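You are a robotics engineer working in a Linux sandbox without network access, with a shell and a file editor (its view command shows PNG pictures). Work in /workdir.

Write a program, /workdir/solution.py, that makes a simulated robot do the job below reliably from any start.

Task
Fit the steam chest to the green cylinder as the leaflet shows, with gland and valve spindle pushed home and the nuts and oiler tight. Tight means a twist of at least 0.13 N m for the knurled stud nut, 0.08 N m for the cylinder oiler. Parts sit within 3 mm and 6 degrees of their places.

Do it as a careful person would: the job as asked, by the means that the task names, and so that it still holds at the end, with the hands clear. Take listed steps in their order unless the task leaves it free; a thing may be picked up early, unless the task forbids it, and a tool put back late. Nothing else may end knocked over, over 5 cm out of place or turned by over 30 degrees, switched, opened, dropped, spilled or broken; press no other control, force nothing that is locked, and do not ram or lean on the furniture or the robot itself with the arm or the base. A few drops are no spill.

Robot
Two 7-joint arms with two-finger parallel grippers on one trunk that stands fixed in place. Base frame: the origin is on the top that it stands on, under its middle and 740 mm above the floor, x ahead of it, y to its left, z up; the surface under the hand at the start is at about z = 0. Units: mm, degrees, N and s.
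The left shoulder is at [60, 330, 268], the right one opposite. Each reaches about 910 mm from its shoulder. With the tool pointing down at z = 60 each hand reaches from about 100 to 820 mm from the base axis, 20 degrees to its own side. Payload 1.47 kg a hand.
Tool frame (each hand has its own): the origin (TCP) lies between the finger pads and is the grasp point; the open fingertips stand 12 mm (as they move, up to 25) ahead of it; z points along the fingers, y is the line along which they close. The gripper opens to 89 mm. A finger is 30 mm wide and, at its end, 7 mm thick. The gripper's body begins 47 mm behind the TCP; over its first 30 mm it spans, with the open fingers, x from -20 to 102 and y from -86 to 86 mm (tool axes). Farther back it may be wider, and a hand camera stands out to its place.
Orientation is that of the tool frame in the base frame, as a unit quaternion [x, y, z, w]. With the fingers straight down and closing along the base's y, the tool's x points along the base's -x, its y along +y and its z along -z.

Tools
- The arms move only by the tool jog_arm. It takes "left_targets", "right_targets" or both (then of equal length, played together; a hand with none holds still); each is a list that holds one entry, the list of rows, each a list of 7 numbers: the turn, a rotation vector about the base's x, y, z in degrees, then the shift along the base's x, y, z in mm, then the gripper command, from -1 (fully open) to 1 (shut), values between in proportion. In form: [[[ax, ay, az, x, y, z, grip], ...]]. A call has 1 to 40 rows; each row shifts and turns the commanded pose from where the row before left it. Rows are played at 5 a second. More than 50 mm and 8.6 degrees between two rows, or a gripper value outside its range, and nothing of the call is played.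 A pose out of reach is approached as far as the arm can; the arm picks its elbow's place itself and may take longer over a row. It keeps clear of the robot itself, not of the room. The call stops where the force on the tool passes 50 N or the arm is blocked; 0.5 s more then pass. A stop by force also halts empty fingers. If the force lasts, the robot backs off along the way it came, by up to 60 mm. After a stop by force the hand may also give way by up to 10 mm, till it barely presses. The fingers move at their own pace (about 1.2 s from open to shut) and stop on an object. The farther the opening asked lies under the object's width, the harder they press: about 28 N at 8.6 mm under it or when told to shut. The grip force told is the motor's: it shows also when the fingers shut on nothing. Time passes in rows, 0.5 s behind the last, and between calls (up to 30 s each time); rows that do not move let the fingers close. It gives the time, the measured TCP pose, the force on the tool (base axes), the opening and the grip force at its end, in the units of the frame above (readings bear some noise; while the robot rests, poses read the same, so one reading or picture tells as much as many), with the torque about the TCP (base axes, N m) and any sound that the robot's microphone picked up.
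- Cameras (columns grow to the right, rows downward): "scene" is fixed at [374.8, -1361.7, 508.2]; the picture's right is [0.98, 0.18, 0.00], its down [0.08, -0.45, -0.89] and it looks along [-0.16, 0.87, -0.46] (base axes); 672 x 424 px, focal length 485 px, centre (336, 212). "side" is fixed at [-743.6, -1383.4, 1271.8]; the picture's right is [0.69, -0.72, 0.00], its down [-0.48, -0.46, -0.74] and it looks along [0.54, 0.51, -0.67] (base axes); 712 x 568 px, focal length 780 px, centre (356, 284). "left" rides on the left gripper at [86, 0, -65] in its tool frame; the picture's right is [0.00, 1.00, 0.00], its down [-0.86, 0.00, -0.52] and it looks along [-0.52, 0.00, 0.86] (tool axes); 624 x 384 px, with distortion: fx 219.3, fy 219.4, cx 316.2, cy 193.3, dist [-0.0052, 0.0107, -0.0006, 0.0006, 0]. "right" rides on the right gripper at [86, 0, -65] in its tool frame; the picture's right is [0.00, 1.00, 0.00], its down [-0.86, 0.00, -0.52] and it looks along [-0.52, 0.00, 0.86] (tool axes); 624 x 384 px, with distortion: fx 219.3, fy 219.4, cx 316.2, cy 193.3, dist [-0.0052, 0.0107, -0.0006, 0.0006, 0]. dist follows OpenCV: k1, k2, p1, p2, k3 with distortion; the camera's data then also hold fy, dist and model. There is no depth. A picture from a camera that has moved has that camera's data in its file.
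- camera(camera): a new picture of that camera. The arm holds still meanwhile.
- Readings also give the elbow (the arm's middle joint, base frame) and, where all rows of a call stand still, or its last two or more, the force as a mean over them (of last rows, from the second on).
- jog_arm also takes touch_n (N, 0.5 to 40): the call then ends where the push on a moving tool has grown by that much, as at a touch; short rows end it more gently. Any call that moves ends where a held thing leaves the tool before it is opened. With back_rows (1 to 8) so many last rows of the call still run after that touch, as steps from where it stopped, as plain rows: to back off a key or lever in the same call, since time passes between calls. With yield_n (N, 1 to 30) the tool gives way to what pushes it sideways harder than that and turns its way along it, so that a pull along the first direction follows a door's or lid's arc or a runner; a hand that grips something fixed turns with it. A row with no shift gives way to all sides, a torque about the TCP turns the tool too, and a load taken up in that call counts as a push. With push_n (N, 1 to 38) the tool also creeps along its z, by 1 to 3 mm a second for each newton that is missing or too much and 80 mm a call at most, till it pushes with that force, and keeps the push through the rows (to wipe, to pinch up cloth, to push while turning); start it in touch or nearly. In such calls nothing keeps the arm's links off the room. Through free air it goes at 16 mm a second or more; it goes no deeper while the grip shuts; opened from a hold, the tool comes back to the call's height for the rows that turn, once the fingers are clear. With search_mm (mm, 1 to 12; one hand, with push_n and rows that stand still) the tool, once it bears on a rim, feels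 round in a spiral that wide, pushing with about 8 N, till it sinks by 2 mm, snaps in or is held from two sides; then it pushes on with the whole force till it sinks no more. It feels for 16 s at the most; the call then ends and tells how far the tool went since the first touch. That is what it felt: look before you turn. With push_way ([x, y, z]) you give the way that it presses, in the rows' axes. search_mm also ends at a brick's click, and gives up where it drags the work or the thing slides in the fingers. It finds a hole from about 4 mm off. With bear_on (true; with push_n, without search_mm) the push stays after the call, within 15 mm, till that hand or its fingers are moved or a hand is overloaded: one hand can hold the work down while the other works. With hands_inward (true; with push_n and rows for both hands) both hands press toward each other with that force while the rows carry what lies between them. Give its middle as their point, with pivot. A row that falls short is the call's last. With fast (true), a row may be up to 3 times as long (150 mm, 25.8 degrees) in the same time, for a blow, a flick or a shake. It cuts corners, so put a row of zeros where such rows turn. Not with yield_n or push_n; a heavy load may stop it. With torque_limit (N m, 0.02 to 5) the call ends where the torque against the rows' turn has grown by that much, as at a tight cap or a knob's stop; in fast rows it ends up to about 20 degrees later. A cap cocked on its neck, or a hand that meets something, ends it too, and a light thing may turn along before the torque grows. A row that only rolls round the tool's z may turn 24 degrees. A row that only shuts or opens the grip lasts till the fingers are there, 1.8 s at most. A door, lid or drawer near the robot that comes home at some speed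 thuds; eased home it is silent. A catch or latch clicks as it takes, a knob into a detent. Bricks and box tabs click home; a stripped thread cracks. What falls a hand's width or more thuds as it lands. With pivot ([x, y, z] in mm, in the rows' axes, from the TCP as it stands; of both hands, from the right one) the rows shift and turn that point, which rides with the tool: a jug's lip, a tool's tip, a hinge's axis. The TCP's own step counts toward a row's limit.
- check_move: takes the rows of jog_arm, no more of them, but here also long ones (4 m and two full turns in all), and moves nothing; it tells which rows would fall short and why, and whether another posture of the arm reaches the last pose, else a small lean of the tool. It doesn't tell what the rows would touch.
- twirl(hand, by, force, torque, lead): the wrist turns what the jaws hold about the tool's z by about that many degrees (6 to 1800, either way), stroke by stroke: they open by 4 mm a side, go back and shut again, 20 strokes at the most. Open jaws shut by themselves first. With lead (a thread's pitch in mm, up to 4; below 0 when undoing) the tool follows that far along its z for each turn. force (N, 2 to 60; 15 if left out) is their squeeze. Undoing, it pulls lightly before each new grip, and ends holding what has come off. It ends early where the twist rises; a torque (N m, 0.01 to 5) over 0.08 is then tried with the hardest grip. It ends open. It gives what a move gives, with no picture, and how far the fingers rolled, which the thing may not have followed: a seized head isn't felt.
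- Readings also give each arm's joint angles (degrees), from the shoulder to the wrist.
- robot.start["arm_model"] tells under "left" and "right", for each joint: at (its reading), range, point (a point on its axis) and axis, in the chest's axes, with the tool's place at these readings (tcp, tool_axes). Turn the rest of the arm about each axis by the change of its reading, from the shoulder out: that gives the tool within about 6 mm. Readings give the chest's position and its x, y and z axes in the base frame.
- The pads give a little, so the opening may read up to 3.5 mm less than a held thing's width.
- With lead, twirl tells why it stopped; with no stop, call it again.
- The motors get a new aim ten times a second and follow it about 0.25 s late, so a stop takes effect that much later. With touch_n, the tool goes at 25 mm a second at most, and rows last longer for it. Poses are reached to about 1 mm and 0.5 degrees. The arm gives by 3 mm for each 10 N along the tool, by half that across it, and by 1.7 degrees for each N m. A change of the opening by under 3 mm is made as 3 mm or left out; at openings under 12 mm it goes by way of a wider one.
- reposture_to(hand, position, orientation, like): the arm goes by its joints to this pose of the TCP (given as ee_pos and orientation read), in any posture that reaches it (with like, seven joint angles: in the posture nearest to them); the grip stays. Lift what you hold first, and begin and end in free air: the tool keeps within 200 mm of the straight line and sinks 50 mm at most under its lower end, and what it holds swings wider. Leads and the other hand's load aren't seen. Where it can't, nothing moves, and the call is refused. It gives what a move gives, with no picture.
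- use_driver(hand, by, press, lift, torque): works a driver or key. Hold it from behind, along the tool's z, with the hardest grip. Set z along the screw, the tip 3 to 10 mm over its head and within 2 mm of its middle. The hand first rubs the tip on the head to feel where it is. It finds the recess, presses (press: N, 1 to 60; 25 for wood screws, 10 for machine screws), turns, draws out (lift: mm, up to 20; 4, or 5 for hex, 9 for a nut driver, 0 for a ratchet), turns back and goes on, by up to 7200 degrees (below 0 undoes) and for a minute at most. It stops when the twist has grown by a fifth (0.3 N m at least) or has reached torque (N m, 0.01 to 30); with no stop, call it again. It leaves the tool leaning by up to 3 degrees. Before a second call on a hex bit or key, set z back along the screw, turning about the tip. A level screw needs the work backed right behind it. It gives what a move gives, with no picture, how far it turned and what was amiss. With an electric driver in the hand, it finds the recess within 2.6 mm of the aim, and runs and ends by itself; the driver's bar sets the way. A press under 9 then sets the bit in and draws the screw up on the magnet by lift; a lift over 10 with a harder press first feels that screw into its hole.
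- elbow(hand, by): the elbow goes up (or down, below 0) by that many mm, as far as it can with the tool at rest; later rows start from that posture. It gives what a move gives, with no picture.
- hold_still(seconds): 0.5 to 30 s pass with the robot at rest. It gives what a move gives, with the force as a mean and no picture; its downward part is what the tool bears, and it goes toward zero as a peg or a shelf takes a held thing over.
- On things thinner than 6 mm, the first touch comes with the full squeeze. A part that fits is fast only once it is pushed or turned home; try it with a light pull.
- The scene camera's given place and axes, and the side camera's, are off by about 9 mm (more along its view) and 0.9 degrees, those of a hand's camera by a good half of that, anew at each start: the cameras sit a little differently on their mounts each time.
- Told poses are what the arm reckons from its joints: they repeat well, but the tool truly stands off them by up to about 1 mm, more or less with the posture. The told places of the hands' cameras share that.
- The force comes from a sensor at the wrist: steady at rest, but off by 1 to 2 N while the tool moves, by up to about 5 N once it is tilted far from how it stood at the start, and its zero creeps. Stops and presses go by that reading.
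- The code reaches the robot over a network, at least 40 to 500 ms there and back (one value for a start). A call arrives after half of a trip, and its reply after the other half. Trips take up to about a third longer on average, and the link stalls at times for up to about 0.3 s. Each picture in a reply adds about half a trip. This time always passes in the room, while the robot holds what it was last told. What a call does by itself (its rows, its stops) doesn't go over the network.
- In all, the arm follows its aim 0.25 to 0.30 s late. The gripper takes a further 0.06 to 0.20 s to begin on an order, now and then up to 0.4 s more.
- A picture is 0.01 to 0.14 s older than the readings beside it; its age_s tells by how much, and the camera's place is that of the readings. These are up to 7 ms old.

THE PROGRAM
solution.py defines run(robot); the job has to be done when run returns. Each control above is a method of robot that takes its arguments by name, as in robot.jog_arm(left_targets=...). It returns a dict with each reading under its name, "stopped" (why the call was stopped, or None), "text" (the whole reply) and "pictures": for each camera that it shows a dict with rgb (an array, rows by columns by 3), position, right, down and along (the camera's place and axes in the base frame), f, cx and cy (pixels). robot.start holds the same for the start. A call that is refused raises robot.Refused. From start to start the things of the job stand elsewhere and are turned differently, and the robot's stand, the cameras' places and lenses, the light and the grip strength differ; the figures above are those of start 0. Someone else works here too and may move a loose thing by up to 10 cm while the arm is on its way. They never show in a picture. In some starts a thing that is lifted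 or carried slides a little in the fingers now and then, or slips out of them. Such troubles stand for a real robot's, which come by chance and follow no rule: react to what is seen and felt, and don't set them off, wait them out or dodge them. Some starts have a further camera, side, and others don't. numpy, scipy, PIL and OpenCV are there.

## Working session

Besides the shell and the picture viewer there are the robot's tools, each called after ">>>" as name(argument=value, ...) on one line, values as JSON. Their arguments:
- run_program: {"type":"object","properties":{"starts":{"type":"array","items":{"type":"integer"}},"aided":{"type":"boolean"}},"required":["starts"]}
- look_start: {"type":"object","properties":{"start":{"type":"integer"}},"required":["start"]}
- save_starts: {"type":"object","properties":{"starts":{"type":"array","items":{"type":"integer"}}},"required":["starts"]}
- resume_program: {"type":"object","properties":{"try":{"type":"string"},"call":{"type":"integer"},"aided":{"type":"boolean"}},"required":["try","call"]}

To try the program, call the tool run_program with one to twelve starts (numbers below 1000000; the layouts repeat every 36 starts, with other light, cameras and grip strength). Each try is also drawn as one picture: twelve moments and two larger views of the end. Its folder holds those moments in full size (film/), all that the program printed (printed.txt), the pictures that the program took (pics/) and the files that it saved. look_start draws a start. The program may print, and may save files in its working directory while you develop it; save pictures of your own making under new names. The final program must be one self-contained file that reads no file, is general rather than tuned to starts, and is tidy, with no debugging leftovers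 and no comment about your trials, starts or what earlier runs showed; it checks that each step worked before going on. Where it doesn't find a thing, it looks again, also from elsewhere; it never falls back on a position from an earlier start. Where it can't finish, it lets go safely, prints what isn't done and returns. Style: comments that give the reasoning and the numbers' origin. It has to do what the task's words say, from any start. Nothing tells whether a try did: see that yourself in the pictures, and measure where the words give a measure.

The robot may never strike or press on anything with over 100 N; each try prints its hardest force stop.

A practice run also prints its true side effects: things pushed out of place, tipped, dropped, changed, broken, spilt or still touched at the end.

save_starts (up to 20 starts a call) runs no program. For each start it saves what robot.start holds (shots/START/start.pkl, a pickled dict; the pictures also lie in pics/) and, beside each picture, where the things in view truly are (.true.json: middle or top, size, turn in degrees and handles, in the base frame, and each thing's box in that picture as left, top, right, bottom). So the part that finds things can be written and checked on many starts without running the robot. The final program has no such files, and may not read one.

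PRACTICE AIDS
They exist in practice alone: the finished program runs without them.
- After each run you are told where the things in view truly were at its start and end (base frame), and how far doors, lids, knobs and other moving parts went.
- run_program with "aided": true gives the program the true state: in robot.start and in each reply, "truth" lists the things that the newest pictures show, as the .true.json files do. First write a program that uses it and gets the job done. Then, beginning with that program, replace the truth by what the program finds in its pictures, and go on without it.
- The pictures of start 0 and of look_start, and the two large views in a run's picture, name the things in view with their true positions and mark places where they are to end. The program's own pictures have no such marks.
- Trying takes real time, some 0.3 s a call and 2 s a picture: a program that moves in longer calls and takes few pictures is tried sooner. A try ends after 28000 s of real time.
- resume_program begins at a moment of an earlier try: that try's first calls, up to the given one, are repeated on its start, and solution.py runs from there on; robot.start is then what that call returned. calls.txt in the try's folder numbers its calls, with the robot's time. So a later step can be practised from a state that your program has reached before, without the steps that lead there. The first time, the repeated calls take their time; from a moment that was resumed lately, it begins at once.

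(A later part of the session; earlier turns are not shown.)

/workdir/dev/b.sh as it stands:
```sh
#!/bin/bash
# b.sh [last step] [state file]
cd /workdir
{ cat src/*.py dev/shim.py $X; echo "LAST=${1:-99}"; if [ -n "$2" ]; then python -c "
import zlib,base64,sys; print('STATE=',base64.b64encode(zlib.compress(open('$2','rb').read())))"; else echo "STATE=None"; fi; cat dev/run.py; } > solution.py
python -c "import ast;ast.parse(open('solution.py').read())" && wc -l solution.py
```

>>> run_program(starts=[22,25,2,21,27,28,31,32,9,18,23,6], aided=true)

```text
start 22: the program ran to its end; ended at 276 s after 139 calls; force stops 0; side effects: none; picture: runs/058_start22/film.png
truly, at the start (base frame, mm): copper gasket middle [139.0, 15.0, 21.0], turned -89.0 degrees; steam chest middle [468.0, 26.0, 13.0], turned -38.0 degrees; slide valve middle [339.0, 14.0, 11.0], turned 72.0 degrees; brass gland middle [410.0, -177.0, 10.0], turned -24.0 degrees; valve spindle middle [250.0, -619.0, 25.0], turned -106.0 degrees; copper gasket middle [235.0, 17.0, 21.0], turned -89.0 degrees; chest cover middle [160.0, -196.0, 13.0], turned -175.0 degrees; cylinder oiler middle [56.0, -438.0, 12.0], turned 77.0 degrees; knurled stud nut middle [201.0, -298.0, 6.0], turned 108.0 degrees; knurled stud nut middle [450.0, -126.0, 6.0], turned -115.0 degrees; knurled stud nut middle [392.0, -126.0, 6.0], turned 178.0 degrees; knurled stud nut middle [307.0, -421.0, 6.0], turned -29.0 degrees; leaflet middle [600.0, -396.0, 133.0], turned -93.0 degrees; green cylinder middle [296.0, -304.0, 65.0], turned -90.0 degrees; gasket rack middle [187.0, 16.0, 10.0], turned -89.0 degrees; spindle rest middle [248.0, -621.0, 14.0], turned -106.0 degrees
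truly, at the end (base frame, mm): copper gasket middle [139.0, 15.0, 21.0], turned -89.0 degrees; steam chest middle [468.0, 26.0, 13.0], turned -38.0 degrees; slide valve middle [339.0, 14.0, 11.0], turned 72.0 degrees; brass gland middle [410.0, -177.0, 10.0], turned -24.0 degrees; valve spindle middle [250.0, -619.0, 25.0], turned -106.0 degrees; copper gasket middle [235.0, 17.0, 21.0], turned -89.0 degrees; chest cover middle [160.0, -196.0, 13.0], turned -175.0 degrees; cylinder oiler middle [56.0, -438.0, 12.0], turned 77.0 degrees; knurled stud nut middle [201.0, -298.0, 6.0], turned 108.0 degrees; knurled stud nut middle [450.0, -126.0, 6.0], turned -115.0 degrees; knurled stud nut middle [392.0, -126.0, 6.0], turned 178.0 degrees; knurled stud nut middle [307.0, -421.0, 6.0], turned -29.0 degrees; spindle rest middle [248.0, -621.0, 14.0], turned -106.0 degrees; double gear middle [6.0, -935.0, 19.0], turned -56.0 degrees; steel spoke middle [256.0, 381.0, 22.0], turned 1.0 degrees
273 s; real 659 cpu 136

start 25: the program ran to its end; ended at 179 s after 101 calls; force stops 0; side effects: none; picture: runs/058_start25/film.png
truly, at the start (base frame, mm): copper gasket middle [245.0, 53.0, 21.0], turned -93.0 degrees; steam chest middle [130.0, -97.0, 13.0], turned 154.0 degrees; slide valve middle [199.0, -222.0, 11.0], turned -55.0 degrees; brass gland middle [142.0, -582.0, 10.0], turned 18.0 degrees; valve spindle middle [287.0, -567.0, 25.0], turned -87.0 degrees; copper gasket middle [341.0, 49.0, 21.0], turned -93.0 degrees; chest cover middle [329.0, -158.0, 13.0], turned -5.0 degrees; cylinder oiler middle [196.0, -447.0, 12.0], turned 145.0 degrees; knurled stud nut middle [189.0, -301.0, 6.0], turned 62.0 degrees; knurled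 stud nut middle [341.0, -528.0, 6.0], turned 120.0 degrees; knurled stud nut middle [440.0, -398.0, 6.0], turned -100.0 degrees; knurled stud nut middle [382.0, -667.0, 6.0], turned 164.0 degrees; double gear middle [6.0, -935.0, 19.0], turned -56.0 degrees; idler gear middle [131.0, -940.0, 19.0], turned -73.0 degrees; gasket rack middle [293.0, 51.0, 10.0], turned -93.0 degrees; spindle rest middle [287.0, -570.0, 14.0], turned -87.0 degrees
truly, at the end (base frame, mm): copper gasket middle [245.0, 53.0, 21.0], turned -93.0 degrees; steam chest middle [130.0, -97.0, 13.0], turned 154.0 degrees; slide valve middle [199.0, -222.0, 11.0], turned -55.0 degrees; brass gland middle [142.0, -582.0, 10.0], turned 18.0 degrees; valve spindle middle [287.0, -567.0, 25.0], turned -87.0 degrees; copper gasket middle [341.0, 49.0, 21.0], turned -93.0 degrees; chest cover middle [329.0, -158.0, 13.0], turned -5.0 degrees; cylinder oiler middle [196.0, -447.0, 12.0], turned 145.0 degrees; knurled stud nut middle [189.0, -301.0, 6.0], turned 62.0 degrees; knurled stud nut middle [341.0, -528.0, 6.0], turned 120.0 degrees; knurled stud nut middle [440.0, -398.0, 6.0], turned -100.0 degrees; knurled stud nut middle [382.0, -667.0, 6.0], turned 164.0 degrees; spindle rest middle [287.0, -570.0, 14.0], turned -87.0 degrees; double gear middle [6.0, -935.0, 19.0], turned -56.0 degrees; steel spoke middle [256.0, 381.0, 22.0], turned 1.0 degrees
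175 s; real 559 cpu 91

start 2: the program ran to its end; ended at 181 s after 97 calls; force stops 0; side effects: none; picture: runs/058_start2/film.png
truly, at the start (base frame, mm): copper gasket middle [154.0, 67.0, 21.0], turned -100.0 degrees; steam chest middle [117.0, -194.0, 13.0], turned -13.0 degrees; slide valve middle [453.0, 2.0, 11.0], turned -2.0 degrees; brass gland middle [323.0, -354.0, 10.0], turned 119.0 degrees; valve spindle middle [205.0, -475.0, 25.0], turned -109.0 degrees; copper gasket middle [249.0, 50.0, 21.0], turned -100.0 degrees; chest cover middle [429.0, -310.0, 13.0], turned -108.0 degrees; cylinder oiler middle [382.0, -403.0, 12.0], turned 152.0 degrees; knurled stud nut middle [109.0, -398.0, 6.0], turned 63.0 degrees; knurled stud nut middle [387.0, -48.0, 6.0], turned 86.0 degrees; knurled stud nut middle [463.0, -526.0, 6.0], turned 104.0 degrees; knurled stud nut middle [71.0, -519.0, 6.0], turned 10.0 degrees; spindle rest middle [204.0, -477.0, 14.0], turned -109.0 degrees; green cylinder middle [296.0, -204.0, 65.0], turned -90.0 degrees; leaflet middle [600.0, -211.0, 133.0], turned -88.0 degrees; gasket rack middle [202.0, 58.0, 10.0], turned -100.0 degrees
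truly, at the end (base frame, mm): copper gasket middle [154.0, 67.0, 21.0], turned -100.0 degrees; steam chest middle [117.0, -194.0, 13.0], turned -13.0 degrees; slide valve middle [453.0, 2.0, 11.0], turned -2.0 degrees; brass gland middle [323.0, -354.0, 10.0], turned 119.0 degrees; valve spindle middle [205.0, -475.0, 25.0], turned -109.0 degrees; copper gasket middle [249.0, 50.0, 21.0], turned -100.0 degrees; chest cover middle [429.0, -310.0, 13.0], turned -108.0 degrees; cylinder oiler middle [382.0, -403.0, 12.0], turned 152.0 degrees; knurled stud nut middle [109.0, -398.0, 6.0], turned 63.0 degrees; knurled stud nut middle [387.0, -48.0, 6.0], turned 86.0 degrees; knurled stud nut middle [463.0, -526.0, 6.0], turned 104.0 degrees; knurled stud nut middle [71.0, -519.0, 6.0], turned 10.0 degrees; idler gear middle [131.0, -840.0, 19.0], turned -73.0 degrees; double gear middle [6.0, -835.0, 19.0], turned -56.0 degrees; steel spoke middle [256.0, 481.0, 22.0], turned 1.0 degrees; spindle rest middle [204.0, -477.0, 14.0], turned -109.0 degrees
177 s; real 549 cpu 90

start 21: the program ran to its end; ended at 171 s after 97 calls; force stops 0; side effects: none; picture: runs/058_start21/film.png
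truly, at the start (base frame, mm): copper gasket middle [293.0, 180.0, 21.0], turned -107.0 degrees; steam chest middle [117.0, 49.0, 13.0], turned -7.0 degrees; slide valve middle [429.0, 45.0, 11.0], turned 97.0 degrees; brass gland middle [113.0, -96.0, 10.0], turned 82.0 degrees; valve spindle middle [214.0, -399.0, 25.0], turned -65.0 degrees; copper gasket middle [385.0, 151.0, 21.0], turned -107.0 degrees; chest cover middle [380.0, -47.0, 13.0], turned -37.0 degrees; cylinder oiler middle [38.0, -144.0, 12.0], turned -153.0 degrees; knurled stud nut middle [237.0, -282.0, 6.0], turned 132.0 degrees; knurled stud nut middle [384.0, -145.0, 6.0], turned -138.0 degrees; knurled stud nut middle [160.0, -65.0, 6.0], turned 166.0 degrees; knurled stud nut middle [104.0, -189.0, 6.0], turned -105.0 degrees; leaflet middle [554.0, -208.0, 133.0], turned -89.0 degrees; gasket rack middle [339.0, 166.0, 10.0], turned -107.0 degrees; green cylinder middle [246.0, -154.0, 65.0], turned -90.0 degrees; spindle rest middle [214.0, -402.0, 14.0], turned -65.0 degrees
truly, at the end (base frame, mm): copper gasket middle [293.0, 180.0, 21.0], turned -107.0 degrees; steam chest middle [117.0, 49.0, 13.0], turned -7.0 degrees; slide valve middle [429.0, 45.0, 11.0], turned 97.0 degrees; brass gland middle [113.0, -96.0, 10.0], turned 82.0 degrees; valve spindle middle [214.0, -399.0, 25.0], turned -65.0 degrees; copper gasket middle [385.0, 151.0, 21.0], turned -107.0 degrees; chest cover middle [380.0, -47.0, 13.0], turned -37.0 degrees; cylinder oiler middle [38.0, -144.0, 12.0], turned -153.0 degrees; knurled stud nut middle [237.0, -282.0, 6.0], turned 132.0 degrees; knurled stud nut middle [384.0, -145.0, 6.0], turned -138.0 degrees; knurled stud nut middle [160.0, -65.0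, 6.0], turned 166.0 degrees; knurled stud nut middle [104.0, -189.0, 6.0], turned -105.0 degrees; idler gear middle [81.0, -790.0, 19.0], turned -73.0 degrees; steel spoke middle [206.0, 531.0, 22.0], turned 1.0 degrees; steel spoke middle [206.0, 492.0, 22.0], turned 0.0 degrees; steel spoke middle [206.0, 453.0, 22.0], turned -1.0 degrees
167 s; real 516 cpu 89

start 27: the program ran to its end; ended at 231 s after 104 calls; force stops 0; side effects: none; picture: runs/058_start27/film.png
truly, at the start (base frame, mm): copper gasket middle [216.0, 122.0, 21.0], turned -85.0 degrees; steam chest middle [176.0, -27.0, 13.0], turned 44.0 degrees; slide valve middle [373.0, -61.0, 11.0], turned 21.0 degrees; brass gland middle [116.0, -210.0, 10.0], turned 21.0 degrees; valve spindle middle [148.0, -447.0, 25.0], turned -101.0 degrees; copper gasket middle [312.0, 130.0, 21.0], turned -85.0 degrees; chest cover middle [486.0, 143.0, 13.0], turned 22.0 degrees; cylinder oiler middle [300.0, -376.0, 12.0], turned 85.0 degrees; knurled stud nut middle [231.0, -335.0, 6.0], turned -53.0 degrees; knurled stud nut middle [205.0, -237.0, 6.0], turned -129.0 degrees; knurled stud nut middle [167.0, -161.0, 6.0], turned 10.0 degrees; knurled stud nut middle [488.0, -491.0, 6.0], turned -56.0 degrees; leaflet middle [608.0, -175.0, 133.0], turned -89.0 degrees; green cylinder middle [296.0, -204.0, 65.0], turned -90.0 degrees; gasket rack middle [264.0, 126.0, 10.0], turned -85.0 degrees; domed hub cap middle [381.0, 305.0, 12.0], turned -90.0 degrees
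truly, at the end (base frame, mm): copper gasket middle [216.0, 122.0, 21.0], turned -85.0 degrees; steam chest middle [176.0, -27.0, 13.0], turned 44.0 degrees; slide valve middle [373.0, -61.0, 11.0], turned 21.0 degrees; brass gland middle [116.0, -210.0, 10.0], turned 21.0 degrees; valve spindle middle [148.0, -447.0, 25.0], turned -101.0 degrees; copper gasket middle [312.0, 130.0, 21.0], turned -85.0 degrees; chest cover middle [486.0, 143.0, 13.0], turned 22.0 degrees; cylinder oiler middle [300.0, -376.0, 12.0], turned 85.0 degrees; knurled stud nut middle [231.0, -335.0, 6.0], turned -53.0 degrees; knurled stud nut middle [205.0, -237.0, 6.0], turned -129.0 degrees; knurled stud nut middle [167.0, -161.0, 6.0], turned 10.0 degrees; knurled stud nut middle [488.0, -491.0, 6.0], turned -56.0 degrees; idler gear middle [131.0, -840.0, 19.0], turned -73.0 degrees; double gear middle [6.0, -835.0, 19.0], turned -56.0 degrees; steel spoke middle [256.0, 481.0, 22.0], turned 1.0 degrees; spindle rest middle [146.0, -450.0, 14.0], turned -101.0 degrees
227 s; real 646 cpu 128

start 28: the program ran to its end; ended at 199 s after 97 calls; force stops 0; side effects: none; picture: runs/058_start28/film.png
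truly, at the start (base frame, mm): copper gasket middle [111.0, 190.0, 21.0], turned -82.0 degrees; steam chest middle [140.0, 15.0, 13.0], turned 132.0 degrees; slide valve middle [411.0, -39.0, 11.0], turned 122.0 degrees; brass gland middle [68.0, -146.0, 10.0], turned 98.0 degrees; valve spindle middle [227.0, -372.0, 25.0], turned -90.0 degrees; copper gasket middle [206.0, 203.0, 21.0], turned -82.0 degrees; chest cover middle [520.0, 177.0, 13.0], turned -10.0 degrees; cylinder oiler middle [281.0, -387.0, 12.0], turned 178.0 degrees; knurled stud nut middle [286.0, -233.0, 6.0], turned 113.0 degrees; knurled stud nut middle [229.0, -246.0, 6.0], turned 66.0 degrees; knurled stud nut middle [152.0, -218.0, 6.0], turned 158.0 degrees; knurled stud nut middle [172.0, -151.0, 6.0], turned 130.0 degrees; leaflet middle [567.0, -129.0, 133.0], turned -87.0 degrees; green cylinder middle [296.0, -104.0, 65.0], turned -90.0 degrees; spindle rest middle [226.0, -375.0, 14.0], turned -90.0 degrees; gasket rack middle [158.0, 197.0, 10.0], turned -82.0 degrees
truly, at the end (base frame, mm): copper gasket middle [111.0, 190.0, 21.0], turned -82.0 degrees; steam chest middle [140.0, 15.0, 13.0], turned 132.0 degrees; slide valve middle [411.0, -39.0, 11.0], turned 122.0 degrees; brass gland middle [68.0, -146.0, 10.0], turned 98.0 degrees; valve spindle middle [227.0, -372.0, 25.0], turned -90.0 degrees; copper gasket middle [206.0, 203.0, 21.0], turned -82.0 degrees; chest cover middle [520.0, 177.0, 13.0], turned -10.0 degrees; cylinder oiler middle [281.0, -387.0, 12.0], turned 178.0 degrees; knurled stud nut middle [286.0, -233.0, 6.0], turned 113.0 degrees; knurled stud nut middle [229.0, -246.0, 6.0], turned 66.0 degrees; knurled stud nut middle [152.0, -218.0,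 6.0], turned 158.0 degrees; knurled stud nut middle [172.0, -151.0, 6.0], turned 130.0 degrees; idler gear middle [131.0, -740.0, 19.0], turned -73.0 degrees; steel spoke middle [256.0, 581.0, 22.0], turned 1.0 degrees; steel spoke middle [256.0, 542.0, 22.0], turned 0.0 degrees; double gear middle [6.0, -735.0, 19.0], turned -56.0 degrees
194 s; real 578 cpu 98

start 31: the program ran to its end; ended at 162 s after 102 calls; force stops 0; side effects: none; picture: runs/058_start31/film.png
truly, at the start (base frame, mm): copper gasket middle [248.0, 164.0, 21.0], turned -111.0 degrees; steam chest middle [130.0, -15.0, 13.0], turned 23.0 degrees; slide valve middle [341.0, -25.0, 11.0], turned 68.0 degrees; brass gland middle [447.0, -230.0, 10.0], turned -41.0 degrees; valve spindle middle [131.0, -453.0, 25.0], turned -116.0 degrees; copper gasket middle [337.0, 129.0, 21.0], turned -111.0 degrees; chest cover middle [126.0, -209.0, 13.0], turned -32.0 degrees; cylinder oiler middle [320.0, -417.0, 12.0], turned 14.0 degrees; knurled stud nut middle [421.0, -102.0, 6.0], turned -52.0 degrees; knurled stud nut middle [265.0, -453.0, 6.0], turned 94.0 degrees; knurled stud nut middle [261.0, -399.0, 6.0], turned -61.0 degrees; knurled stud nut middle [380.0, -247.0, 6.0], turned -112.0 degrees; leaflet middle [591.0, -238.0, 133.0], turned -91.0 degrees; green cylinder middle [296.0, -204.0, 65.0], turned -90.0 degrees; gasket rack middle [293.0, 147.0, 10.0], turned -111.0 degrees; spindle rest middle [129.0, -455.0, 14.0], turned -116.0 degrees
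truly, at the end (base frame, mm): copper gasket middle [248.0, 164.0, 21.0], turned -111.0 degrees; steam chest middle [130.0, -15.0, 13.0], turned 23.0 degrees; slide valve middle [341.0, -25.0, 11.0], turned 68.0 degrees; brass gland middle [447.0, -230.0, 10.0], turned -41.0 degrees; valve spindle middle [131.0, -453.0, 25.0], turned -116.0 degrees; copper gasket middle [337.0, 129.0, 21.0], turned -111.0 degrees; chest cover middle [126.0, -209.0, 13.0], turned -32.0 degrees; cylinder oiler middle [320.0, -417.0, 12.0], turned 14.0 degrees; knurled stud nut middle [421.0, -102.0, 6.0], turned -52.0 degrees; knurled stud nut middle [265.0, -453.0, 6.0], turned 94.0 degrees; knurled stud nut middle [261.0, -399.0, 6.0], turned -61.0 degrees; knurled stud nut middle [380.0, -247.0, 6.0], turned -112.0 degrees; idler gear middle [131.0, -840.0, 19.0], turned -73.0 degrees; double gear middle [6.0, -835.0, 19.0], turned -56.0 degrees; steel spoke middle [256.0, 481.0, 22.0], turned 1.0 degrees; spindle rest middle [129.0, -455.0, 14.0], turned -116.0 degrees
161 s; real 487 cpu 73

start 32: the program ran to its end; ended at 236 s after 101 calls; force stops 0; side effects: none; picture: runs/058_start32/film.png
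truly, at the start (base frame, mm): copper gasket middle [202.0, 330.0, 21.0], turned -75.0 degrees; steam chest middle [122.0, -19.0, 13.0], turned 93.0 degrees; slide valve middle [145.0, 198.0, 11.0], turned 44.0 degrees; brass gland middle [85.0, 101.0, 10.0], turned 98.0 degrees; valve spindle middle [111.0, -181.0, 25.0], turned -85.0 degrees; copper gasket middle [295.0, 354.0, 21.0], turned -75.0 degrees; chest cover middle [307.0, 203.0, 13.0], turned 11.0 degrees; cylinder oiler middle [331.0, -236.0, 12.0], turned -79.0 degrees; knurled stud nut middle [384.0, -113.0, 6.0], turned -129.0 degrees; knurled stud nut middle [402.0, -264.0, 6.0], turned 162.0 degrees; knurled stud nut middle [370.0, -25.0, 6.0], turned -180.0 degrees; knurled stud nut middle [506.0, -231.0, 6.0], turned -167.0 degrees; green cylinder middle [296.0, -4.0, 65.0], turned -90.0 degrees; steel spoke middle [256.0, 681.0, 22.0], turned 1.0 degrees; steel spoke middle [256.0, 642.0, 22.0], turned 0.0 degrees; steel spoke middle [256.0, 603.0, 22.0], turned -1.0 degrees
truly, at the end (base frame, mm): copper gasket middle [202.0, 330.0, 21.0], turned -75.0 degrees; steam chest middle [122.0, -19.0, 13.0], turned 93.0 degrees; slide valve middle [145.0, 198.0, 11.0], turned 44.0 degrees; brass gland middle [85.0, 101.0, 10.0], turned 98.0 degrees; valve spindle middle [111.0, -181.0, 25.0], turned -85.0 degrees; copper gasket middle [295.0, 354.0, 21.0], turned -75.0 degrees; chest cover middle [307.0, 203.0, 13.0], turned 11.0 degrees; cylinder oiler middle [331.0, -236.0, 12.0], turned -79.0 degrees; knurled stud nut middle [384.0, -113.0, 6.0], turned -129.0 degrees; knurled stud nut middle [402.0, -264.0, 6.0], turned 162.0 degrees; knurled stud nut middle [370.0, -25.0, 6.0], turned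 -180.0 degrees; knurled stud nut middle [506.0, -231.0, 6.0], turned -167.0 degrees; idler gear middle [131.0, -640.0, 19.0], turned -73.0 degrees; steel spoke middle [256.0, 681.0, 22.0], turned 1.0 degrees; steel spoke middle [256.0, 642.0, 22.0], turned 0.0 degrees; steel spoke middle [256.0, 603.0, 22.0], turned -1.0 degrees
231 s; real 662 cpu 138

start 9: the program ran to its end; ended at 197 s after 103 calls; force stops 0; side effects: none; picture: runs/058_start9/film.png
truly, at the start (base frame, mm): copper gasket middle [302.0, 287.0, 21.0], turned -63.0 degrees; steam chest middle [155.0, 185.0, 13.0], turned 145.0 degrees; slide valve middle [171.0, -6.0, 11.0], turned -137.0 degrees; brass gland middle [392.0, -4.0, 10.0], turned 155.0 degrees; valve spindle middle [117.0, -203.0, 25.0], turned -67.0 degrees; copper gasket middle [387.0, 331.0, 21.0], turned -63.0 degrees; chest cover middle [408.0, 163.0, 13.0], turned -177.0 degrees; cylinder oiler middle [294.0, -158.0, 12.0], turned -13.0 degrees; knurled stud nut middle [83.0, 80.0, 6.0], turned -102.0 degrees; knurled stud nut middle [312.0, -280.0, 6.0], turned 147.0 degrees; knurled stud nut middle [261.0, 162.0, 6.0], turned 160.0 degrees; knurled stud nut middle [262.0, -207.0, 6.0], turned -48.0 degrees; leaflet middle [596.0, -4.0, 133.0], turned -92.0 degrees; gasket rack middle [344.0, 309.0, 10.0], turned -63.0 degrees; green cylinder middle [296.0, -4.0, 65.0], turned -90.0 degrees; domed hub cap middle [381.0, 505.0, 12.0], turned -90.0 degrees
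truly, at the end (base frame, mm): copper gasket middle [302.0, 287.0, 21.0], turned -63.0 degrees; steam chest middle [155.0, 185.0, 13.0], turned 145.0 degrees; slide valve middle [171.0, -6.0, 11.0], turned -137.0 degrees; brass gland middle [392.0, -4.0, 10.0], turned 155.0 degrees; valve spindle middle [117.0, -203.0, 25.0], turned -67.0 degrees; copper gasket middle [387.0, 331.0, 21.0], turned -63.0 degrees; chest cover middle [408.0, 163.0, 13.0], turned -177.0 degrees; cylinder oiler middle [294.0, -158.0, 12.0], turned -13.0 degrees; knurled stud nut middle [83.0, 80.0, 6.0], turned -102.0 degrees; knurled stud nut middle [312.0, -280.0, 6.0], turned 147.0 degrees; knurled stud nut middle [261.0, 162.0, 6.0], turned 160.0 degrees; knurled stud nut middle [262.0, -207.0, 6.0], turned -48.0 degrees; steel spoke middle [256.0, 681.0, 22.0], turned 1.0 degrees; idler gear middle [131.0, -640.0, 19.0], turned -73.0 degrees; steel spoke middle [256.0, 642.0, 22.0], turned 0.0 degrees; steel spoke middle [256.0, 603.0, 22.0], turned -1.0 degrees
192 s; real 608 cpu 110

start 18: the program ran to its end; ended at 187 s after 97 calls; force stops 0; side effects: none; picture: runs/058_start18/film.png
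truly, at the start (base frame, mm): copper gasket middle [230.0, 350.0, 21.0], turned -95.0 degrees; steam chest middle [22.0, 127.0, 13.0], turned 59.0 degrees; slide valve middle [401.0, 211.0, 11.0], turned -78.0 degrees; brass gland middle [358.0, -73.0, 10.0], turned -32.0 degrees; valve spindle middle [221.0, -150.0, 25.0], turned -79.0 degrees; copper gasket middle [326.0, 342.0, 21.0], turned -95.0 degrees; chest cover middle [353.0, 128.0, 13.0], turned -89.0 degrees; cylinder oiler middle [141.0, -3.0, 12.0], turned 43.0 degrees; knurled stud nut middle [347.0, -363.0, 6.0], turned -41.0 degrees; knurled stud nut middle [323.0, -173.0, 6.0], turned -74.0 degrees; knurled stud nut middle [361.0, 37.0, 6.0], turned -148.0 degrees; knurled stud nut middle [418.0, 23.0, 6.0], turned 14.0 degrees; leaflet middle [541.0, 91.0, 133.0], turned -90.0 degrees; green cylinder middle [246.0, 46.0, 65.0], turned -90.0 degrees; gasket rack middle [278.0, 346.0, 10.0], turned -95.0 degrees; spindle rest middle [221.0, -153.0, 14.0], turned -79.0 degrees
truly, at the end (base frame, mm): copper gasket middle [230.0, 350.0, 21.0], turned -95.0 degrees; steam chest middle [22.0, 127.0, 13.0], turned 59.0 degrees; slide valve middle [401.0, 211.0, 11.0], turned -78.0 degrees; brass gland middle [358.0, -73.0, 10.0], turned -32.0 degrees; valve spindle middle [221.0, -150.0, 25.0], turned -79.0 degrees; copper gasket middle [326.0, 342.0, 21.0], turned -95.0 degrees; chest cover middle [353.0, 128.0, 13.0], turned -89.0 degrees; cylinder oiler middle [141.0, -3.0, 12.0], turned 43.0 degrees; knurled stud nut middle [347.0, -363.0, 6.0], turned -41.0 degrees; knurled stud nut middle [323.0, -173.0, 6.0], turned -74.0 degrees; knurled stud nut middle [361.0, 37.0, 6.0], turned -148.0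 degrees; knurled stud nut middle [418.0, 23.0, 6.0], turned 14.0 degrees; steel spoke middle [206.0, 692.0, 22.0], turned 0.0 degrees; steel spoke middle [206.0, 653.0, 22.0], turned -1.0 degrees; steel spoke middle [206.0, 731.0, 22.0], turned 1.0 degrees; steel spoke middle [206.0, 614.0, 22.0], turned 0.0 degrees
176 s; real 509 cpu 77

start 23: the program ran to its end; ended at 217 s after 102 calls; force stops 0; side effects: none; picture: runs/058_start23/film.png
truly, at the start (base frame, mm): copper gasket middle [306.0, 271.0, 21.0], turned -94.0 degrees; steam chest middle [194.0, 149.0, 13.0], turned -157.0 degrees; slide valve middle [137.0, 410.0, 11.0], turned 36.0 degrees; brass gland middle [198.0, 61.0, 10.0], turned -43.0 degrees; valve spindle middle [356.0, -166.0, 25.0], turned -98.0 degrees; copper gasket middle [402.0, 264.0, 21.0], turned -94.0 degrees; chest cover middle [361.0, 143.0, 13.0], turned 97.0 degrees; cylinder oiler middle [385.0, 18.0, 12.0], turned -107.0 degrees; knurled stud nut middle [100.0, -105.0, 6.0], turned -109.0 degrees; knurled stud nut middle [299.0, -274.0, 6.0], turned 83.0 degrees; knurled stud nut middle [505.0, -263.0, 6.0], turned 26.0 degrees; knurled stud nut middle [107.0, -252.0, 6.0], turned 48.0 degrees; leaflet middle [559.0, 117.0, 133.0], turned -91.0 degrees; gasket rack middle [354.0, 267.0, 10.0], turned -94.0 degrees; green cylinder middle [296.0, -4.0, 65.0], turned -90.0 degrees; spindle rest middle [355.0, -169.0, 14.0], turned -98.0 degrees
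truly, at the end (base frame, mm): copper gasket middle [306.0, 271.0, 21.0], turned -94.0 degrees; steam chest middle [194.0, 149.0, 13.0], turned -157.0 degrees; slide valve middle [137.0, 410.0, 11.0], turned 36.0 degrees; brass gland middle [198.0, 61.0, 10.0], turned -43.0 degrees; valve spindle middle [356.0, -166.0, 25.0], turned -98.0 degrees; copper gasket middle [402.0, 264.0, 21.0], turned -94.0 degrees; chest cover middle [361.0, 143.0, 13.0], turned 97.0 degrees; cylinder oiler middle [385.0, 18.0, 12.0], turned -107.0 degrees; knurled stud nut middle [100.0, -105.0, 6.0], turned -109.0 degrees; knurled stud nut middle [299.0, -274.0, 6.0], turned 83.0 degrees; knurled stud nut middle [505.0, -263.0, 6.0], turned 26.0 degrees; knurled stud nut middle [107.0, -252.0, 6.0], turned 48.0 degrees; idler gear middle [131.0, -640.0, 19.0], turned -73.0 degrees; spoke rack middle [256.0, 603.0, 10.0], turned -90.0 degrees; steel spoke middle [256.0, 564.0, 22.0], turned 0.0 degrees; double gear middle [6.0, -635.0, 19.0], turned -56.0 degrees
215 s; real 636 cpu 120

start 6: the program ran to its end; ended at 169 s after 95 calls; force stops 0; side effects: none; picture: runs/058_start6/film.png
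truly, at the start (base frame, mm): copper gasket middle [260.0, 311.0, 21.0], turned -66.0 degrees; steam chest middle [131.0, 162.0, 13.0], turned -1.0 degrees; slide valve middle [350.0, 158.0, 11.0], turned 67.0 degrees; brass gland middle [295.0, -309.0, 10.0], turned -133.0 degrees; valve spindle middle [285.0, -164.0, 25.0], turned -113.0 degrees; copper gasket middle [347.0, 350.0, 21.0], turned -66.0 degrees; chest cover middle [415.0, 61.0, 13.0], turned 86.0 degrees; cylinder oiler middle [184.0, -403.0, 12.0], turned -109.0 degrees; knurled stud nut middle [367.0, -121.0, 6.0], turned -16.0 degrees; knurled stud nut middle [197.0, -22.0, 6.0], turned 7.0 degrees; knurled stud nut middle [156.0, -119.0, 6.0], turned -116.0 degrees; knurled stud nut middle [203.0, -189.0, 6.0], turned 21.0 degrees; gasket rack middle [304.0, 330.0, 10.0], turned -66.0 degrees; spindle rest middle [283.0, -166.0, 14.0], turned -113.0 degrees; green cylinder middle [296.0, -4.0, 65.0], turned -90.0 degrees; leaflet middle [601.0, -12.0, 133.0], turned -90.0 degrees
truly, at the end (base frame, mm): copper gasket middle [260.0, 311.0, 21.0], turned -66.0 degrees; steam chest middle [131.0, 162.0, 13.0], turned -1.0 degrees; slide valve middle [350.0, 158.0, 11.0], turned 67.0 degrees; brass gland middle [295.0, -309.0, 10.0], turned -133.0 degrees; valve spindle middle [285.0, -164.0, 25.0], turned -113.0 degrees; copper gasket middle [347.0, 350.0, 21.0], turned -66.0 degrees; chest cover middle [415.0, 61.0, 13.0], turned 86.0 degrees; cylinder oiler middle [184.0, -403.0, 12.0], turned -109.0 degrees; knurled stud nut middle [367.0, -121.0, 6.0], turned -16.0 degrees; knurled stud nut middle [197.0, -22.0, 6.0], turned 7.0 degrees; knurled stud nut middle [156.0, -119.0, 6.0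], turned -116.0 degrees; knurled stud nut middle [203.0, -189.0, 6.0], turned 21.0 degrees; idler gear middle [131.0, -640.0, 19.0], turned -73.0 degrees; steel spoke middle [256.0, 681.0, 22.0], turned 1.0 degrees; steel spoke middle [256.0, 642.0, 22.0], turned 0.0 degrees; steel spoke middle [256.0, 603.0, 22.0], turned -1.0 degrees
168 s; real 476 cpu 77
```

```bash
cd /workdir; for d in runs/058_*; do echo "$(basename $d) $(grep '=====' $d/log.txt | tail -1 | cut -c9-) :: $(grep 'RESULT\|Error' $d/log.txt)"; done
```

```text
058_start18 parts 12 cyl [246.  66.] cpu 36 real 231 :: RESULT spin[ 220. -150.] r19~/20; oile[141.  -3.] r0/0 r-55/31 r0/0
058_start2 parts 12 cyl [ 295. -187.] cpu 34 real 213 :: RESULT nut[ 108. -397.] r25/25w r0/0; oile[ 381. -404.] r30/-56 r0/0
058_start21 parts 12 cyl [ 246. -136.] cpu 35 real 180 :: RESULT nut[ 105. -188.] r25/25 r0/0; oile[  37. -146.] r30/-56 r0/0
058_start22 parts 12 cyl [ 295. -285.] cpu 81 real 511 :: RESULT gask[139.  16.] r0/0w; nut[ 200. -298.] xxl-55/-55 r0/0; oile[  54. -437.] r36/-50 r0/0
058_start23 parts 12 cyl [297.  16.] cpu 36 real 222 :: RESULT glan[199.  62.] r0/0 r0/0; nut[ 108. -253.] r36/36 r0/0; oile[385.  18.] l-52~/31 r0/0
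058_start25 parts 12 cyl [ 296. -286.] cpu 32 real 223 :: RESULT valv[ 200. -223.] xr-20/-20; nut[ 189. -303.] r-55/-55 r0/0; oile[ 196. -448.] r30/-56 r0/0
058_start27 parts 12 cyl [ 295. -185.] cpu 38 real 247 :: RESULT glan[ 117. -211.] r20/20 r0/0; nut[ 205. -237.] r-43/-43 r0/0; nut[ 233. -335.] r20/20 r0/0; oile[ 300. -376.] r-55/31 r0/0
058_start28 parts 12 cyl [297. -84.] cpu 35 real 230 :: RESULT nut[ 152. -218.] r25/25 r0/0; oile[ 280. -386.] r30/-56 r0/0
058_start31 parts 12 cyl [ 295. -184.] cpu 36 real 236 :: RESULT glan[ 448. -231.] r0/0 r0/0; oile[ 319. -416.] xr-52~/31 r0/0
058_start32 parts 12 cyl [296.  16.] cpu 35 real 231 :: RESULT gask[203. 331.] l-20/-20w; valv[146. 198.] l36/36w; spin[ 113. -180.] r-19~/-20; nut[370. -25.] r10/10 l0/0; oile[ 333. -236.] r30/-56 r0/0
058_start6 parts 12 cyl [295.  15.] cpu 36 real 214 :: RESULT spin[ 286. -164.] r19~/20; oile[ 185. -402.] r-52~/31 r0/0
058_start9 parts 12 cyl [296.  15.] cpu 37 real 221 :: RESULT glan[392.  -4.] r10/10 r0/0; spin[ 117. -204.] r15~/20; nut[84. 80.] l0/0 l0/0; oile[ 295. -158.] r30/-56 r0/0
```

```bash
cd /workdir; rm -rf /tmp/src_058; cp -r src /tmp/src_058; dev/b.sh
```

```text
2607 solution.py
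```

>>> run_program(starts=[1030,1010,1033,1043], aided=true)

```text
start 1030: the program ran to its end; ended at 2277 s after 669 calls; force stops 0; side effects: none; picture: runs/059_start1030/film.png
truly, at the start (base frame, mm): copper gasket middle [139.0, 15.0, 21.0], turned -89.0 degrees; steam chest middle [468.0, 26.0, 13.0], turned -38.0 degrees; slide valve middle [339.0, 14.0, 11.0], turned 72.0 degrees; brass gland middle [410.0, -177.0, 10.0], turned -24.0 degrees; valve spindle middle [250.0, -619.0, 25.0], turned -106.0 degrees; copper gasket middle [235.0, 17.0, 21.0], turned -89.0 degrees; chest cover middle [160.0, -196.0, 13.0], turned -175.0 degrees; cylinder oiler middle [56.0, -438.0, 12.0], turned 77.0 degrees; knurled stud nut middle [201.0, -298.0, 6.0], turned 108.0 degrees; knurled stud nut middle [450.0, -126.0, 6.0], turned -115.0 degrees; knurled stud nut middle [392.0, -126.0, 6.0], turned 178.0 degrees; knurled stud nut middle [307.0, -421.0, 6.0], turned -29.0 degrees; leaflet middle [600.0, -396.0, 133.0], turned -93.0 degrees; green cylinder middle [296.0, -304.0, 65.0], turned -90.0 degrees; gasket rack middle [187.0, 16.0, 10.0], turned -89.0 degrees; spindle rest middle [248.0, -621.0, 14.0], turned -106.0 degrees
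truly, at the end (base frame, mm): copper gasket middle [292.0, -286.0, 107.0], turned -94.0 degrees; steam chest middle [292.0, -286.0, 93.0], turned -94.0 degrees; slide valve middle [292.0, -287.0, 89.0], turned 86.0 degrees; brass gland middle [289.0, -335.0, 92.0], turned -93.0 degrees; valve spindle middle [291.0, -308.0, 92.0], turned -93.0 degrees; copper gasket middle [292.0, -287.0, 79.0], turned 86.0 degrees; chest cover middle [292.0, -286.0, 121.0], turned -94.0 degrees; cylinder oiler middle [292.0, -286.0, 145.0], turned 136.0 degrees; knurled stud nut middle [310.0, -328.0, 122.0], turned 76.0 degrees; knurled stud nut middle [315.0, -248.0, 122.0], turned -122.0 degrees; knurled stud nut middle [268.0, -325.0, 122.0], turned 56.0 degrees; knurled stud nut middle [273.0, -245.0, 122.0], turned 72.0 degrees; spindle rest middle [251.0, -622.0, 14.0], turned -106.0 degrees; idler gear middle [131.0, -940.0, 19.0], turned -73.0 degrees; double gear middle [6.0, -935.0, 19.0], turned -56.0 degrees
Setback with the valve spindle: the spindle is not in its place.
Setback with the valve spindle: the spindle is not where it was.
Setback with the valve spindle: the spindle is not where it was.
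Setback with the valve spindle: the spindle is not where it was.
Setback with the valve spindle: the spindle is not in its place.
Not fitted: the valve spindle.
2277 s; real 3157 cpu 149

start 1010: the program ran to its end; ended at 1888 s after 644 calls; force stops 0; side effects: none; picture: runs/059_start1010/film.png
truly, at the start (base frame, mm): copper gasket middle [154.0, 67.0, 21.0], turned -100.0 degrees; steam chest middle [117.0, -194.0, 13.0], turned -13.0 degrees; slide valve middle [453.0, 2.0, 11.0], turned -2.0 degrees; brass gland middle [323.0, -354.0, 10.0], turned 119.0 degrees; valve spindle middle [205.0, -475.0, 25.0], turned -109.0 degrees; copper gasket middle [249.0, 50.0, 21.0], turned -100.0 degrees; chest cover middle [429.0, -310.0, 13.0], turned -108.0 degrees; cylinder oiler middle [382.0, -403.0, 12.0], turned 152.0 degrees; knurled stud nut middle [109.0, -398.0, 6.0], turned 63.0 degrees; knurled stud nut middle [387.0, -48.0, 6.0], turned 86.0 degrees; knurled stud nut middle [463.0, -526.0, 6.0], turned 104.0 degrees; knurled stud nut middle [71.0, -519.0, 6.0], turned 10.0 degrees; green cylinder middle [296.0, -204.0, 65.0], turned -90.0 degrees; leaflet middle [600.0, -211.0, 133.0], turned -88.0 degrees; gasket rack middle [202.0, 58.0, 10.0], turned -100.0 degrees; spindle rest middle [204.0, -477.0, 14.0], turned -109.0 degrees
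truly, at the end (base frame, mm): copper gasket middle [291.0, -186.0, 107.0], turned 87.0 degrees; steam chest middle [292.0, -185.0, 93.0], turned -93.0 degrees; slide valve middle [291.0, -186.0, 89.0], turned 87.0 degrees; brass gland middle [289.0, -235.0, 92.0], turned -94.0 degrees; valve spindle middle [291.0, -209.0, 92.0], turned -93.0 degrees; copper gasket middle [291.0, -186.0, 79.0], turned 87.0 degrees; chest cover middle [292.0, -186.0, 121.0], turned 87.0 degrees; cylinder oiler middle [292.0, -186.0, 145.0], turned 91.0 degrees; knurled stud nut middle [272.0, -145.0, 122.0], turned 39.0 degrees; knurled stud nut middle [310.0, -227.0, 122.0], turned 108.0 degrees; knurled stud nut middle [267.0, -225.0, 122.0], turned 91.0 degrees; knurled stud nut middle [315.0, -147.0, 122.0], turned -35.0 degrees; idler gear middle [131.0, -840.0, 19.0], turned -73.0 degrees; double gear middle [6.0, -835.0, 19.0], turned -56.0 degrees; steel spoke middle [256.0, 481.0, 22.0], turned 1.0 degrees; spindle rest middle [204.0, -478.0, 14.0], turned -108.0 degrees
Setback with the valve spindle: the spindle is not where it was.
Setback with the valve spindle: the spindle is not where it was.
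Setback with the valve spindle: the spindle is not where it was.
Setback with the valve spindle: the spindle is not where it was.
Setback with the valve spindle: there is no grip from which the spindle can be fitted.
Not fitted: the valve spindle.
1888 s; real 2805 cpu 167

start 1033: the program ran to its end; ended at 2091 s after 627 calls; force stops 0; side effects: none; picture: runs/059_start1033/film.png
truly, at the start (base frame, mm): copper gasket middle [245.0, 53.0, 21.0], turned -93.0 degrees; steam chest middle [130.0, -97.0, 13.0], turned 154.0 degrees; slide valve middle [199.0, -222.0, 11.0], turned -55.0 degrees; brass gland middle [142.0, -583.0, 10.0], turned 18.0 degrees; valve spindle middle [287.0, -567.0, 25.0], turned -87.0 degrees; copper gasket middle [341.0, 48.0, 21.0], turned -93.0 degrees; chest cover middle [329.0, -158.0, 13.0], turned -5.0 degrees; cylinder oiler middle [196.0, -447.0, 12.0], turned 145.0 degrees; knurled stud nut middle [188.0, -301.0, 6.0], turned 62.0 degrees; knurled stud nut middle [340.0, -529.0, 6.0], turned 120.0 degrees; knurled stud nut middle [440.0, -398.0, 6.0], turned -100.0 degrees; knurled stud nut middle [382.0, -667.0, 6.0], turned 164.0 degrees; leaflet middle [604.0, -299.0, 133.0], turned -91.0 degrees; gasket rack middle [293.0, 51.0, 10.0], turned -93.0 degrees; green cylinder middle [296.0, -304.0, 65.0], turned -90.0 degrees; double gear middle [6.0, -935.0, 19.0], turned -56.0 degrees
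truly, at the end (base frame, mm): copper gasket middle [292.0, -283.0, 107.0], turned -93.0 degrees; steam chest middle [293.0, -283.0, 93.0], turned -93.0 degrees; slide valve middle [293.0, -283.0, 89.0], turned -93.0 degrees; brass gland middle [290.0, -332.0, 92.0], turned -94.0 degrees; valve spindle middle [291.0, -305.0, 92.0], turned -94.0 degrees; copper gasket middle [293.0, -283.0, 79.0], turned 86.0 degrees; chest cover middle [292.0, -283.0, 121.0], turned 87.0 degrees; cylinder oiler middle [292.0, -283.0, 145.0], turned -155.0 degrees; knurled stud nut middle [312.0, -324.0, 122.0], turned -36.0 degrees; knurled stud nut middle [269.0, -322.0, 122.0], turned 97.0 degrees; knurled stud nut middle [273.0, -242.0, 122.0], turned -169.0 degrees; knurled stud nut middle [316.0, -245.0, 122.0], turned -90.0 degrees; spindle rest middle [287.0, -570.0, 14.0], turned -86.0 degrees; double gear middle [6.0, -935.0, 19.0], turned -56.0 degrees; steel spoke middle [256.0, 381.0, 22.0], turned 1.0 degrees
Setback with the valve spindle: the spindle is not where it was.
Setback with the valve spindle: the spindle is not where it was.
Setback with the valve spindle: the spindle is not where it was.
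Setback with the valve spindle: there is no grip from which the spindle can be fitted.
Setback with the valve spindle: the spindle is not where it was.
Not fitted: the valve spindle.
2091 s; real 3000 cpu 152

start 1043: the program ran to its end; ended at 2023 s after 629 calls; force stops 0; side effects: none; picture: runs/059_start1043/film.png
truly, at the start (base frame, mm): copper gasket middle [176.0, 202.0, 21.0], turned -106.0 degrees; steam chest middle [434.0, -54.0, 13.0], turned 129.0 degrees; slide valve middle [291.0, 294.0, 11.0], turned -24.0 degrees; brass gland middle [403.0, -299.0, 10.0], turned -90.0 degrees; valve spindle middle [286.0, -273.0, 25.0], turned -66.0 degrees; copper gasket middle [268.0, 177.0, 21.0], turned -106.0 degrees; chest cover middle [467.0, 333.0, 13.0], turned 28.0 degrees; cylinder oiler middle [162.0, -283.0, 12.0], turned 119.0 degrees; knurled stud nut middle [308.0, -145.0, 6.0], turned -86.0 degrees; knurled stud nut middle [70.0, -53.0, 6.0], turned 90.0 degrees; knurled stud nut middle [87.0, 11.0, 6.0], turned -25.0 degrees; knurled stud nut middle [250.0, -166.0, 6.0], turned -77.0 degrees; green cylinder middle [296.0, -4.0, 65.0], turned -90.0 degrees; leaflet middle [600.0, 15.0, 133.0], turned -90.0 degrees; spindle rest middle [287.0, -276.0, 14.0], turned -66.0 degrees; gasket rack middle [222.0, 190.0, 10.0], turned -106.0 degrees
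truly, at the end (base frame, mm): copper gasket middle [296.0, 14.0, 107.0], turned 90.0 degrees; steam chest middle [295.0, 14.0, 93.0], turned 90.0 degrees; slide valve middle [296.0, 16.0, 89.0], turned -90.0 degrees; brass gland middle [295.0, 65.0, 92.0], turned 90.0 degrees; valve spindle middle [295.0, 38.0, 92.0], turned 90.0 degrees; copper gasket middle [296.0, 15.0, 79.0], turned 90.0 degrees; chest cover middle [296.0, 16.0, 121.0], turned -90.0 degrees; cylinder oiler middle [296.0, 16.0, 145.0], turned 131.0 degrees; knurled stud nut middle [274.0, 55.0, 122.0], turned 4.0 degrees; knurled stud nut middle [274.0, -25.0, 122.0], turned -150.0 degrees; knurled stud nut middle [317.0, 55.0, 122.0], turned 55.0 degrees; knurled stud nut middle [317.0, -25.0, 122.0], turned 37.0 degrees; idler gear middle [131.0, -640.0, 19.0], turned -73.0 degrees; steel spoke middle [256.0, 681.0, 22.0], turned 1.0 degrees; steel spoke middle [256.0, 642.0, 22.0], turned 0.0 degrees; steel spoke middle [256.0, 603.0, 22.0], turned -1.0 degrees
Setback with the valve spindle: the spindle is not in its place.
Setback with the valve spindle: there is no grip from which the spindle can be fitted.
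Setback with the valve spindle: there is no grip from which the spindle can be fitted.
The steam chest is fitted.
2022 s; real 2885 cpu 192
```

```bash
cd /workdir; for d in runs/059_*; do echo "$(basename $d)"; grep "=====\|SETBACK" $d/log.txt | cut -c1-110 | tr '\n' '|' | sed 's/===== //g; s/ cpu [0-9]* real/ @/g; s/   # SETBACK/!!/g'; echo; done
```

```text
059_start1010
1 the first gasket @ 0|2 the slide valve @ 154|3 the chest @ 196|4 the gland @ 265|5 the valve spindle @ 340|6 the second gasket @ 424|7 the cover @ 490|8 nut 1 @ 550|9 nut 2 @ 972|10 nut 3 @ 1474|11 nut 4 @ 1892|12 the oiler @ 2333|12 the valve spindle @ 2532|!! the spindle is not where it was|12 the valve spindle @ 2583|!! the spindle is not where it was|12 the valve spindle @ 2632|!! the spindle is not where it was|12 the valve spindle @ 2692|!! the spindle is not where it was|12 the valve spindle @ 2750|!! there is no grip from which the spindle can be fitted|
059_start1030
1 the first gasket @ 0|2 the slide valve @ 177|3 the chest @ 249|4 the gland @ 316|5 the valve spindle @ 370|6 the second gasket @ 487|7 the cover @ 595|8 nut 1 @ 690|9 nut 2 @ 1225|10 nut 3 @ 1681|11 nut 4 @ 2330|12 the oiler @ 2624|12 the valve spindle @ 2858|!! the spindle is not in its place|12 the valve spindle @ 2890|!! the spindle is not where it was|12 the valve spindle @ 2944|!! the spindle is not where it was|12 the valve spindle @ 3006|!! the spindle is not where it was|12 the valve spindle @ 3076|!! the spindle is not in its place|
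059_start1033
1 the first gasket @ 0|2 the slide valve @ 157|3 the chest @ 204|4 the gland @ 290|5 the valve spindle @ 356|6 the second gasket @ 452|7 the cover @ 497|8 nut 1 @ 552|9 nut 2 @ 1102|10 nut 3 @ 1829|11 nut 4 @ 2253|12 the oiler @ 2545|12 the valve spindle @ 2762|!! the spindle is not where it was|12 the valve spindle @ 2818|!! the spindle is not where it was|12 the valve spindle @ 2877|!! the spindle is not where it was|12 the valve spindle @ 2940|!! there is no grip from which the spindle can be fitted|12 the valve spindle @ 2951|!! the spindle is not where it was|
059_start1043
1 the first gasket @ 0|2 the slide valve @ 148|3 the chest @ 187|4 the gland @ 246|5 the valve spindle @ 335|6 the second gasket @ 405|7 the cover @ 492|8 nut 1 @ 574|9 nut 2 @ 1062|10 nut 3 @ 1510|11 nut 4 @ 1998|12 the oiler @ 2446|12 the valve spindle @ 2653|!! the spindle is not in its place|12 the valve spindle @ 2684|!! there is no grip from which the spindle can be fitted|12 the valve spindle @ 2731|!! there is no grip from which the spindle can be fitted|12 the valve spindle @ 2800|
```

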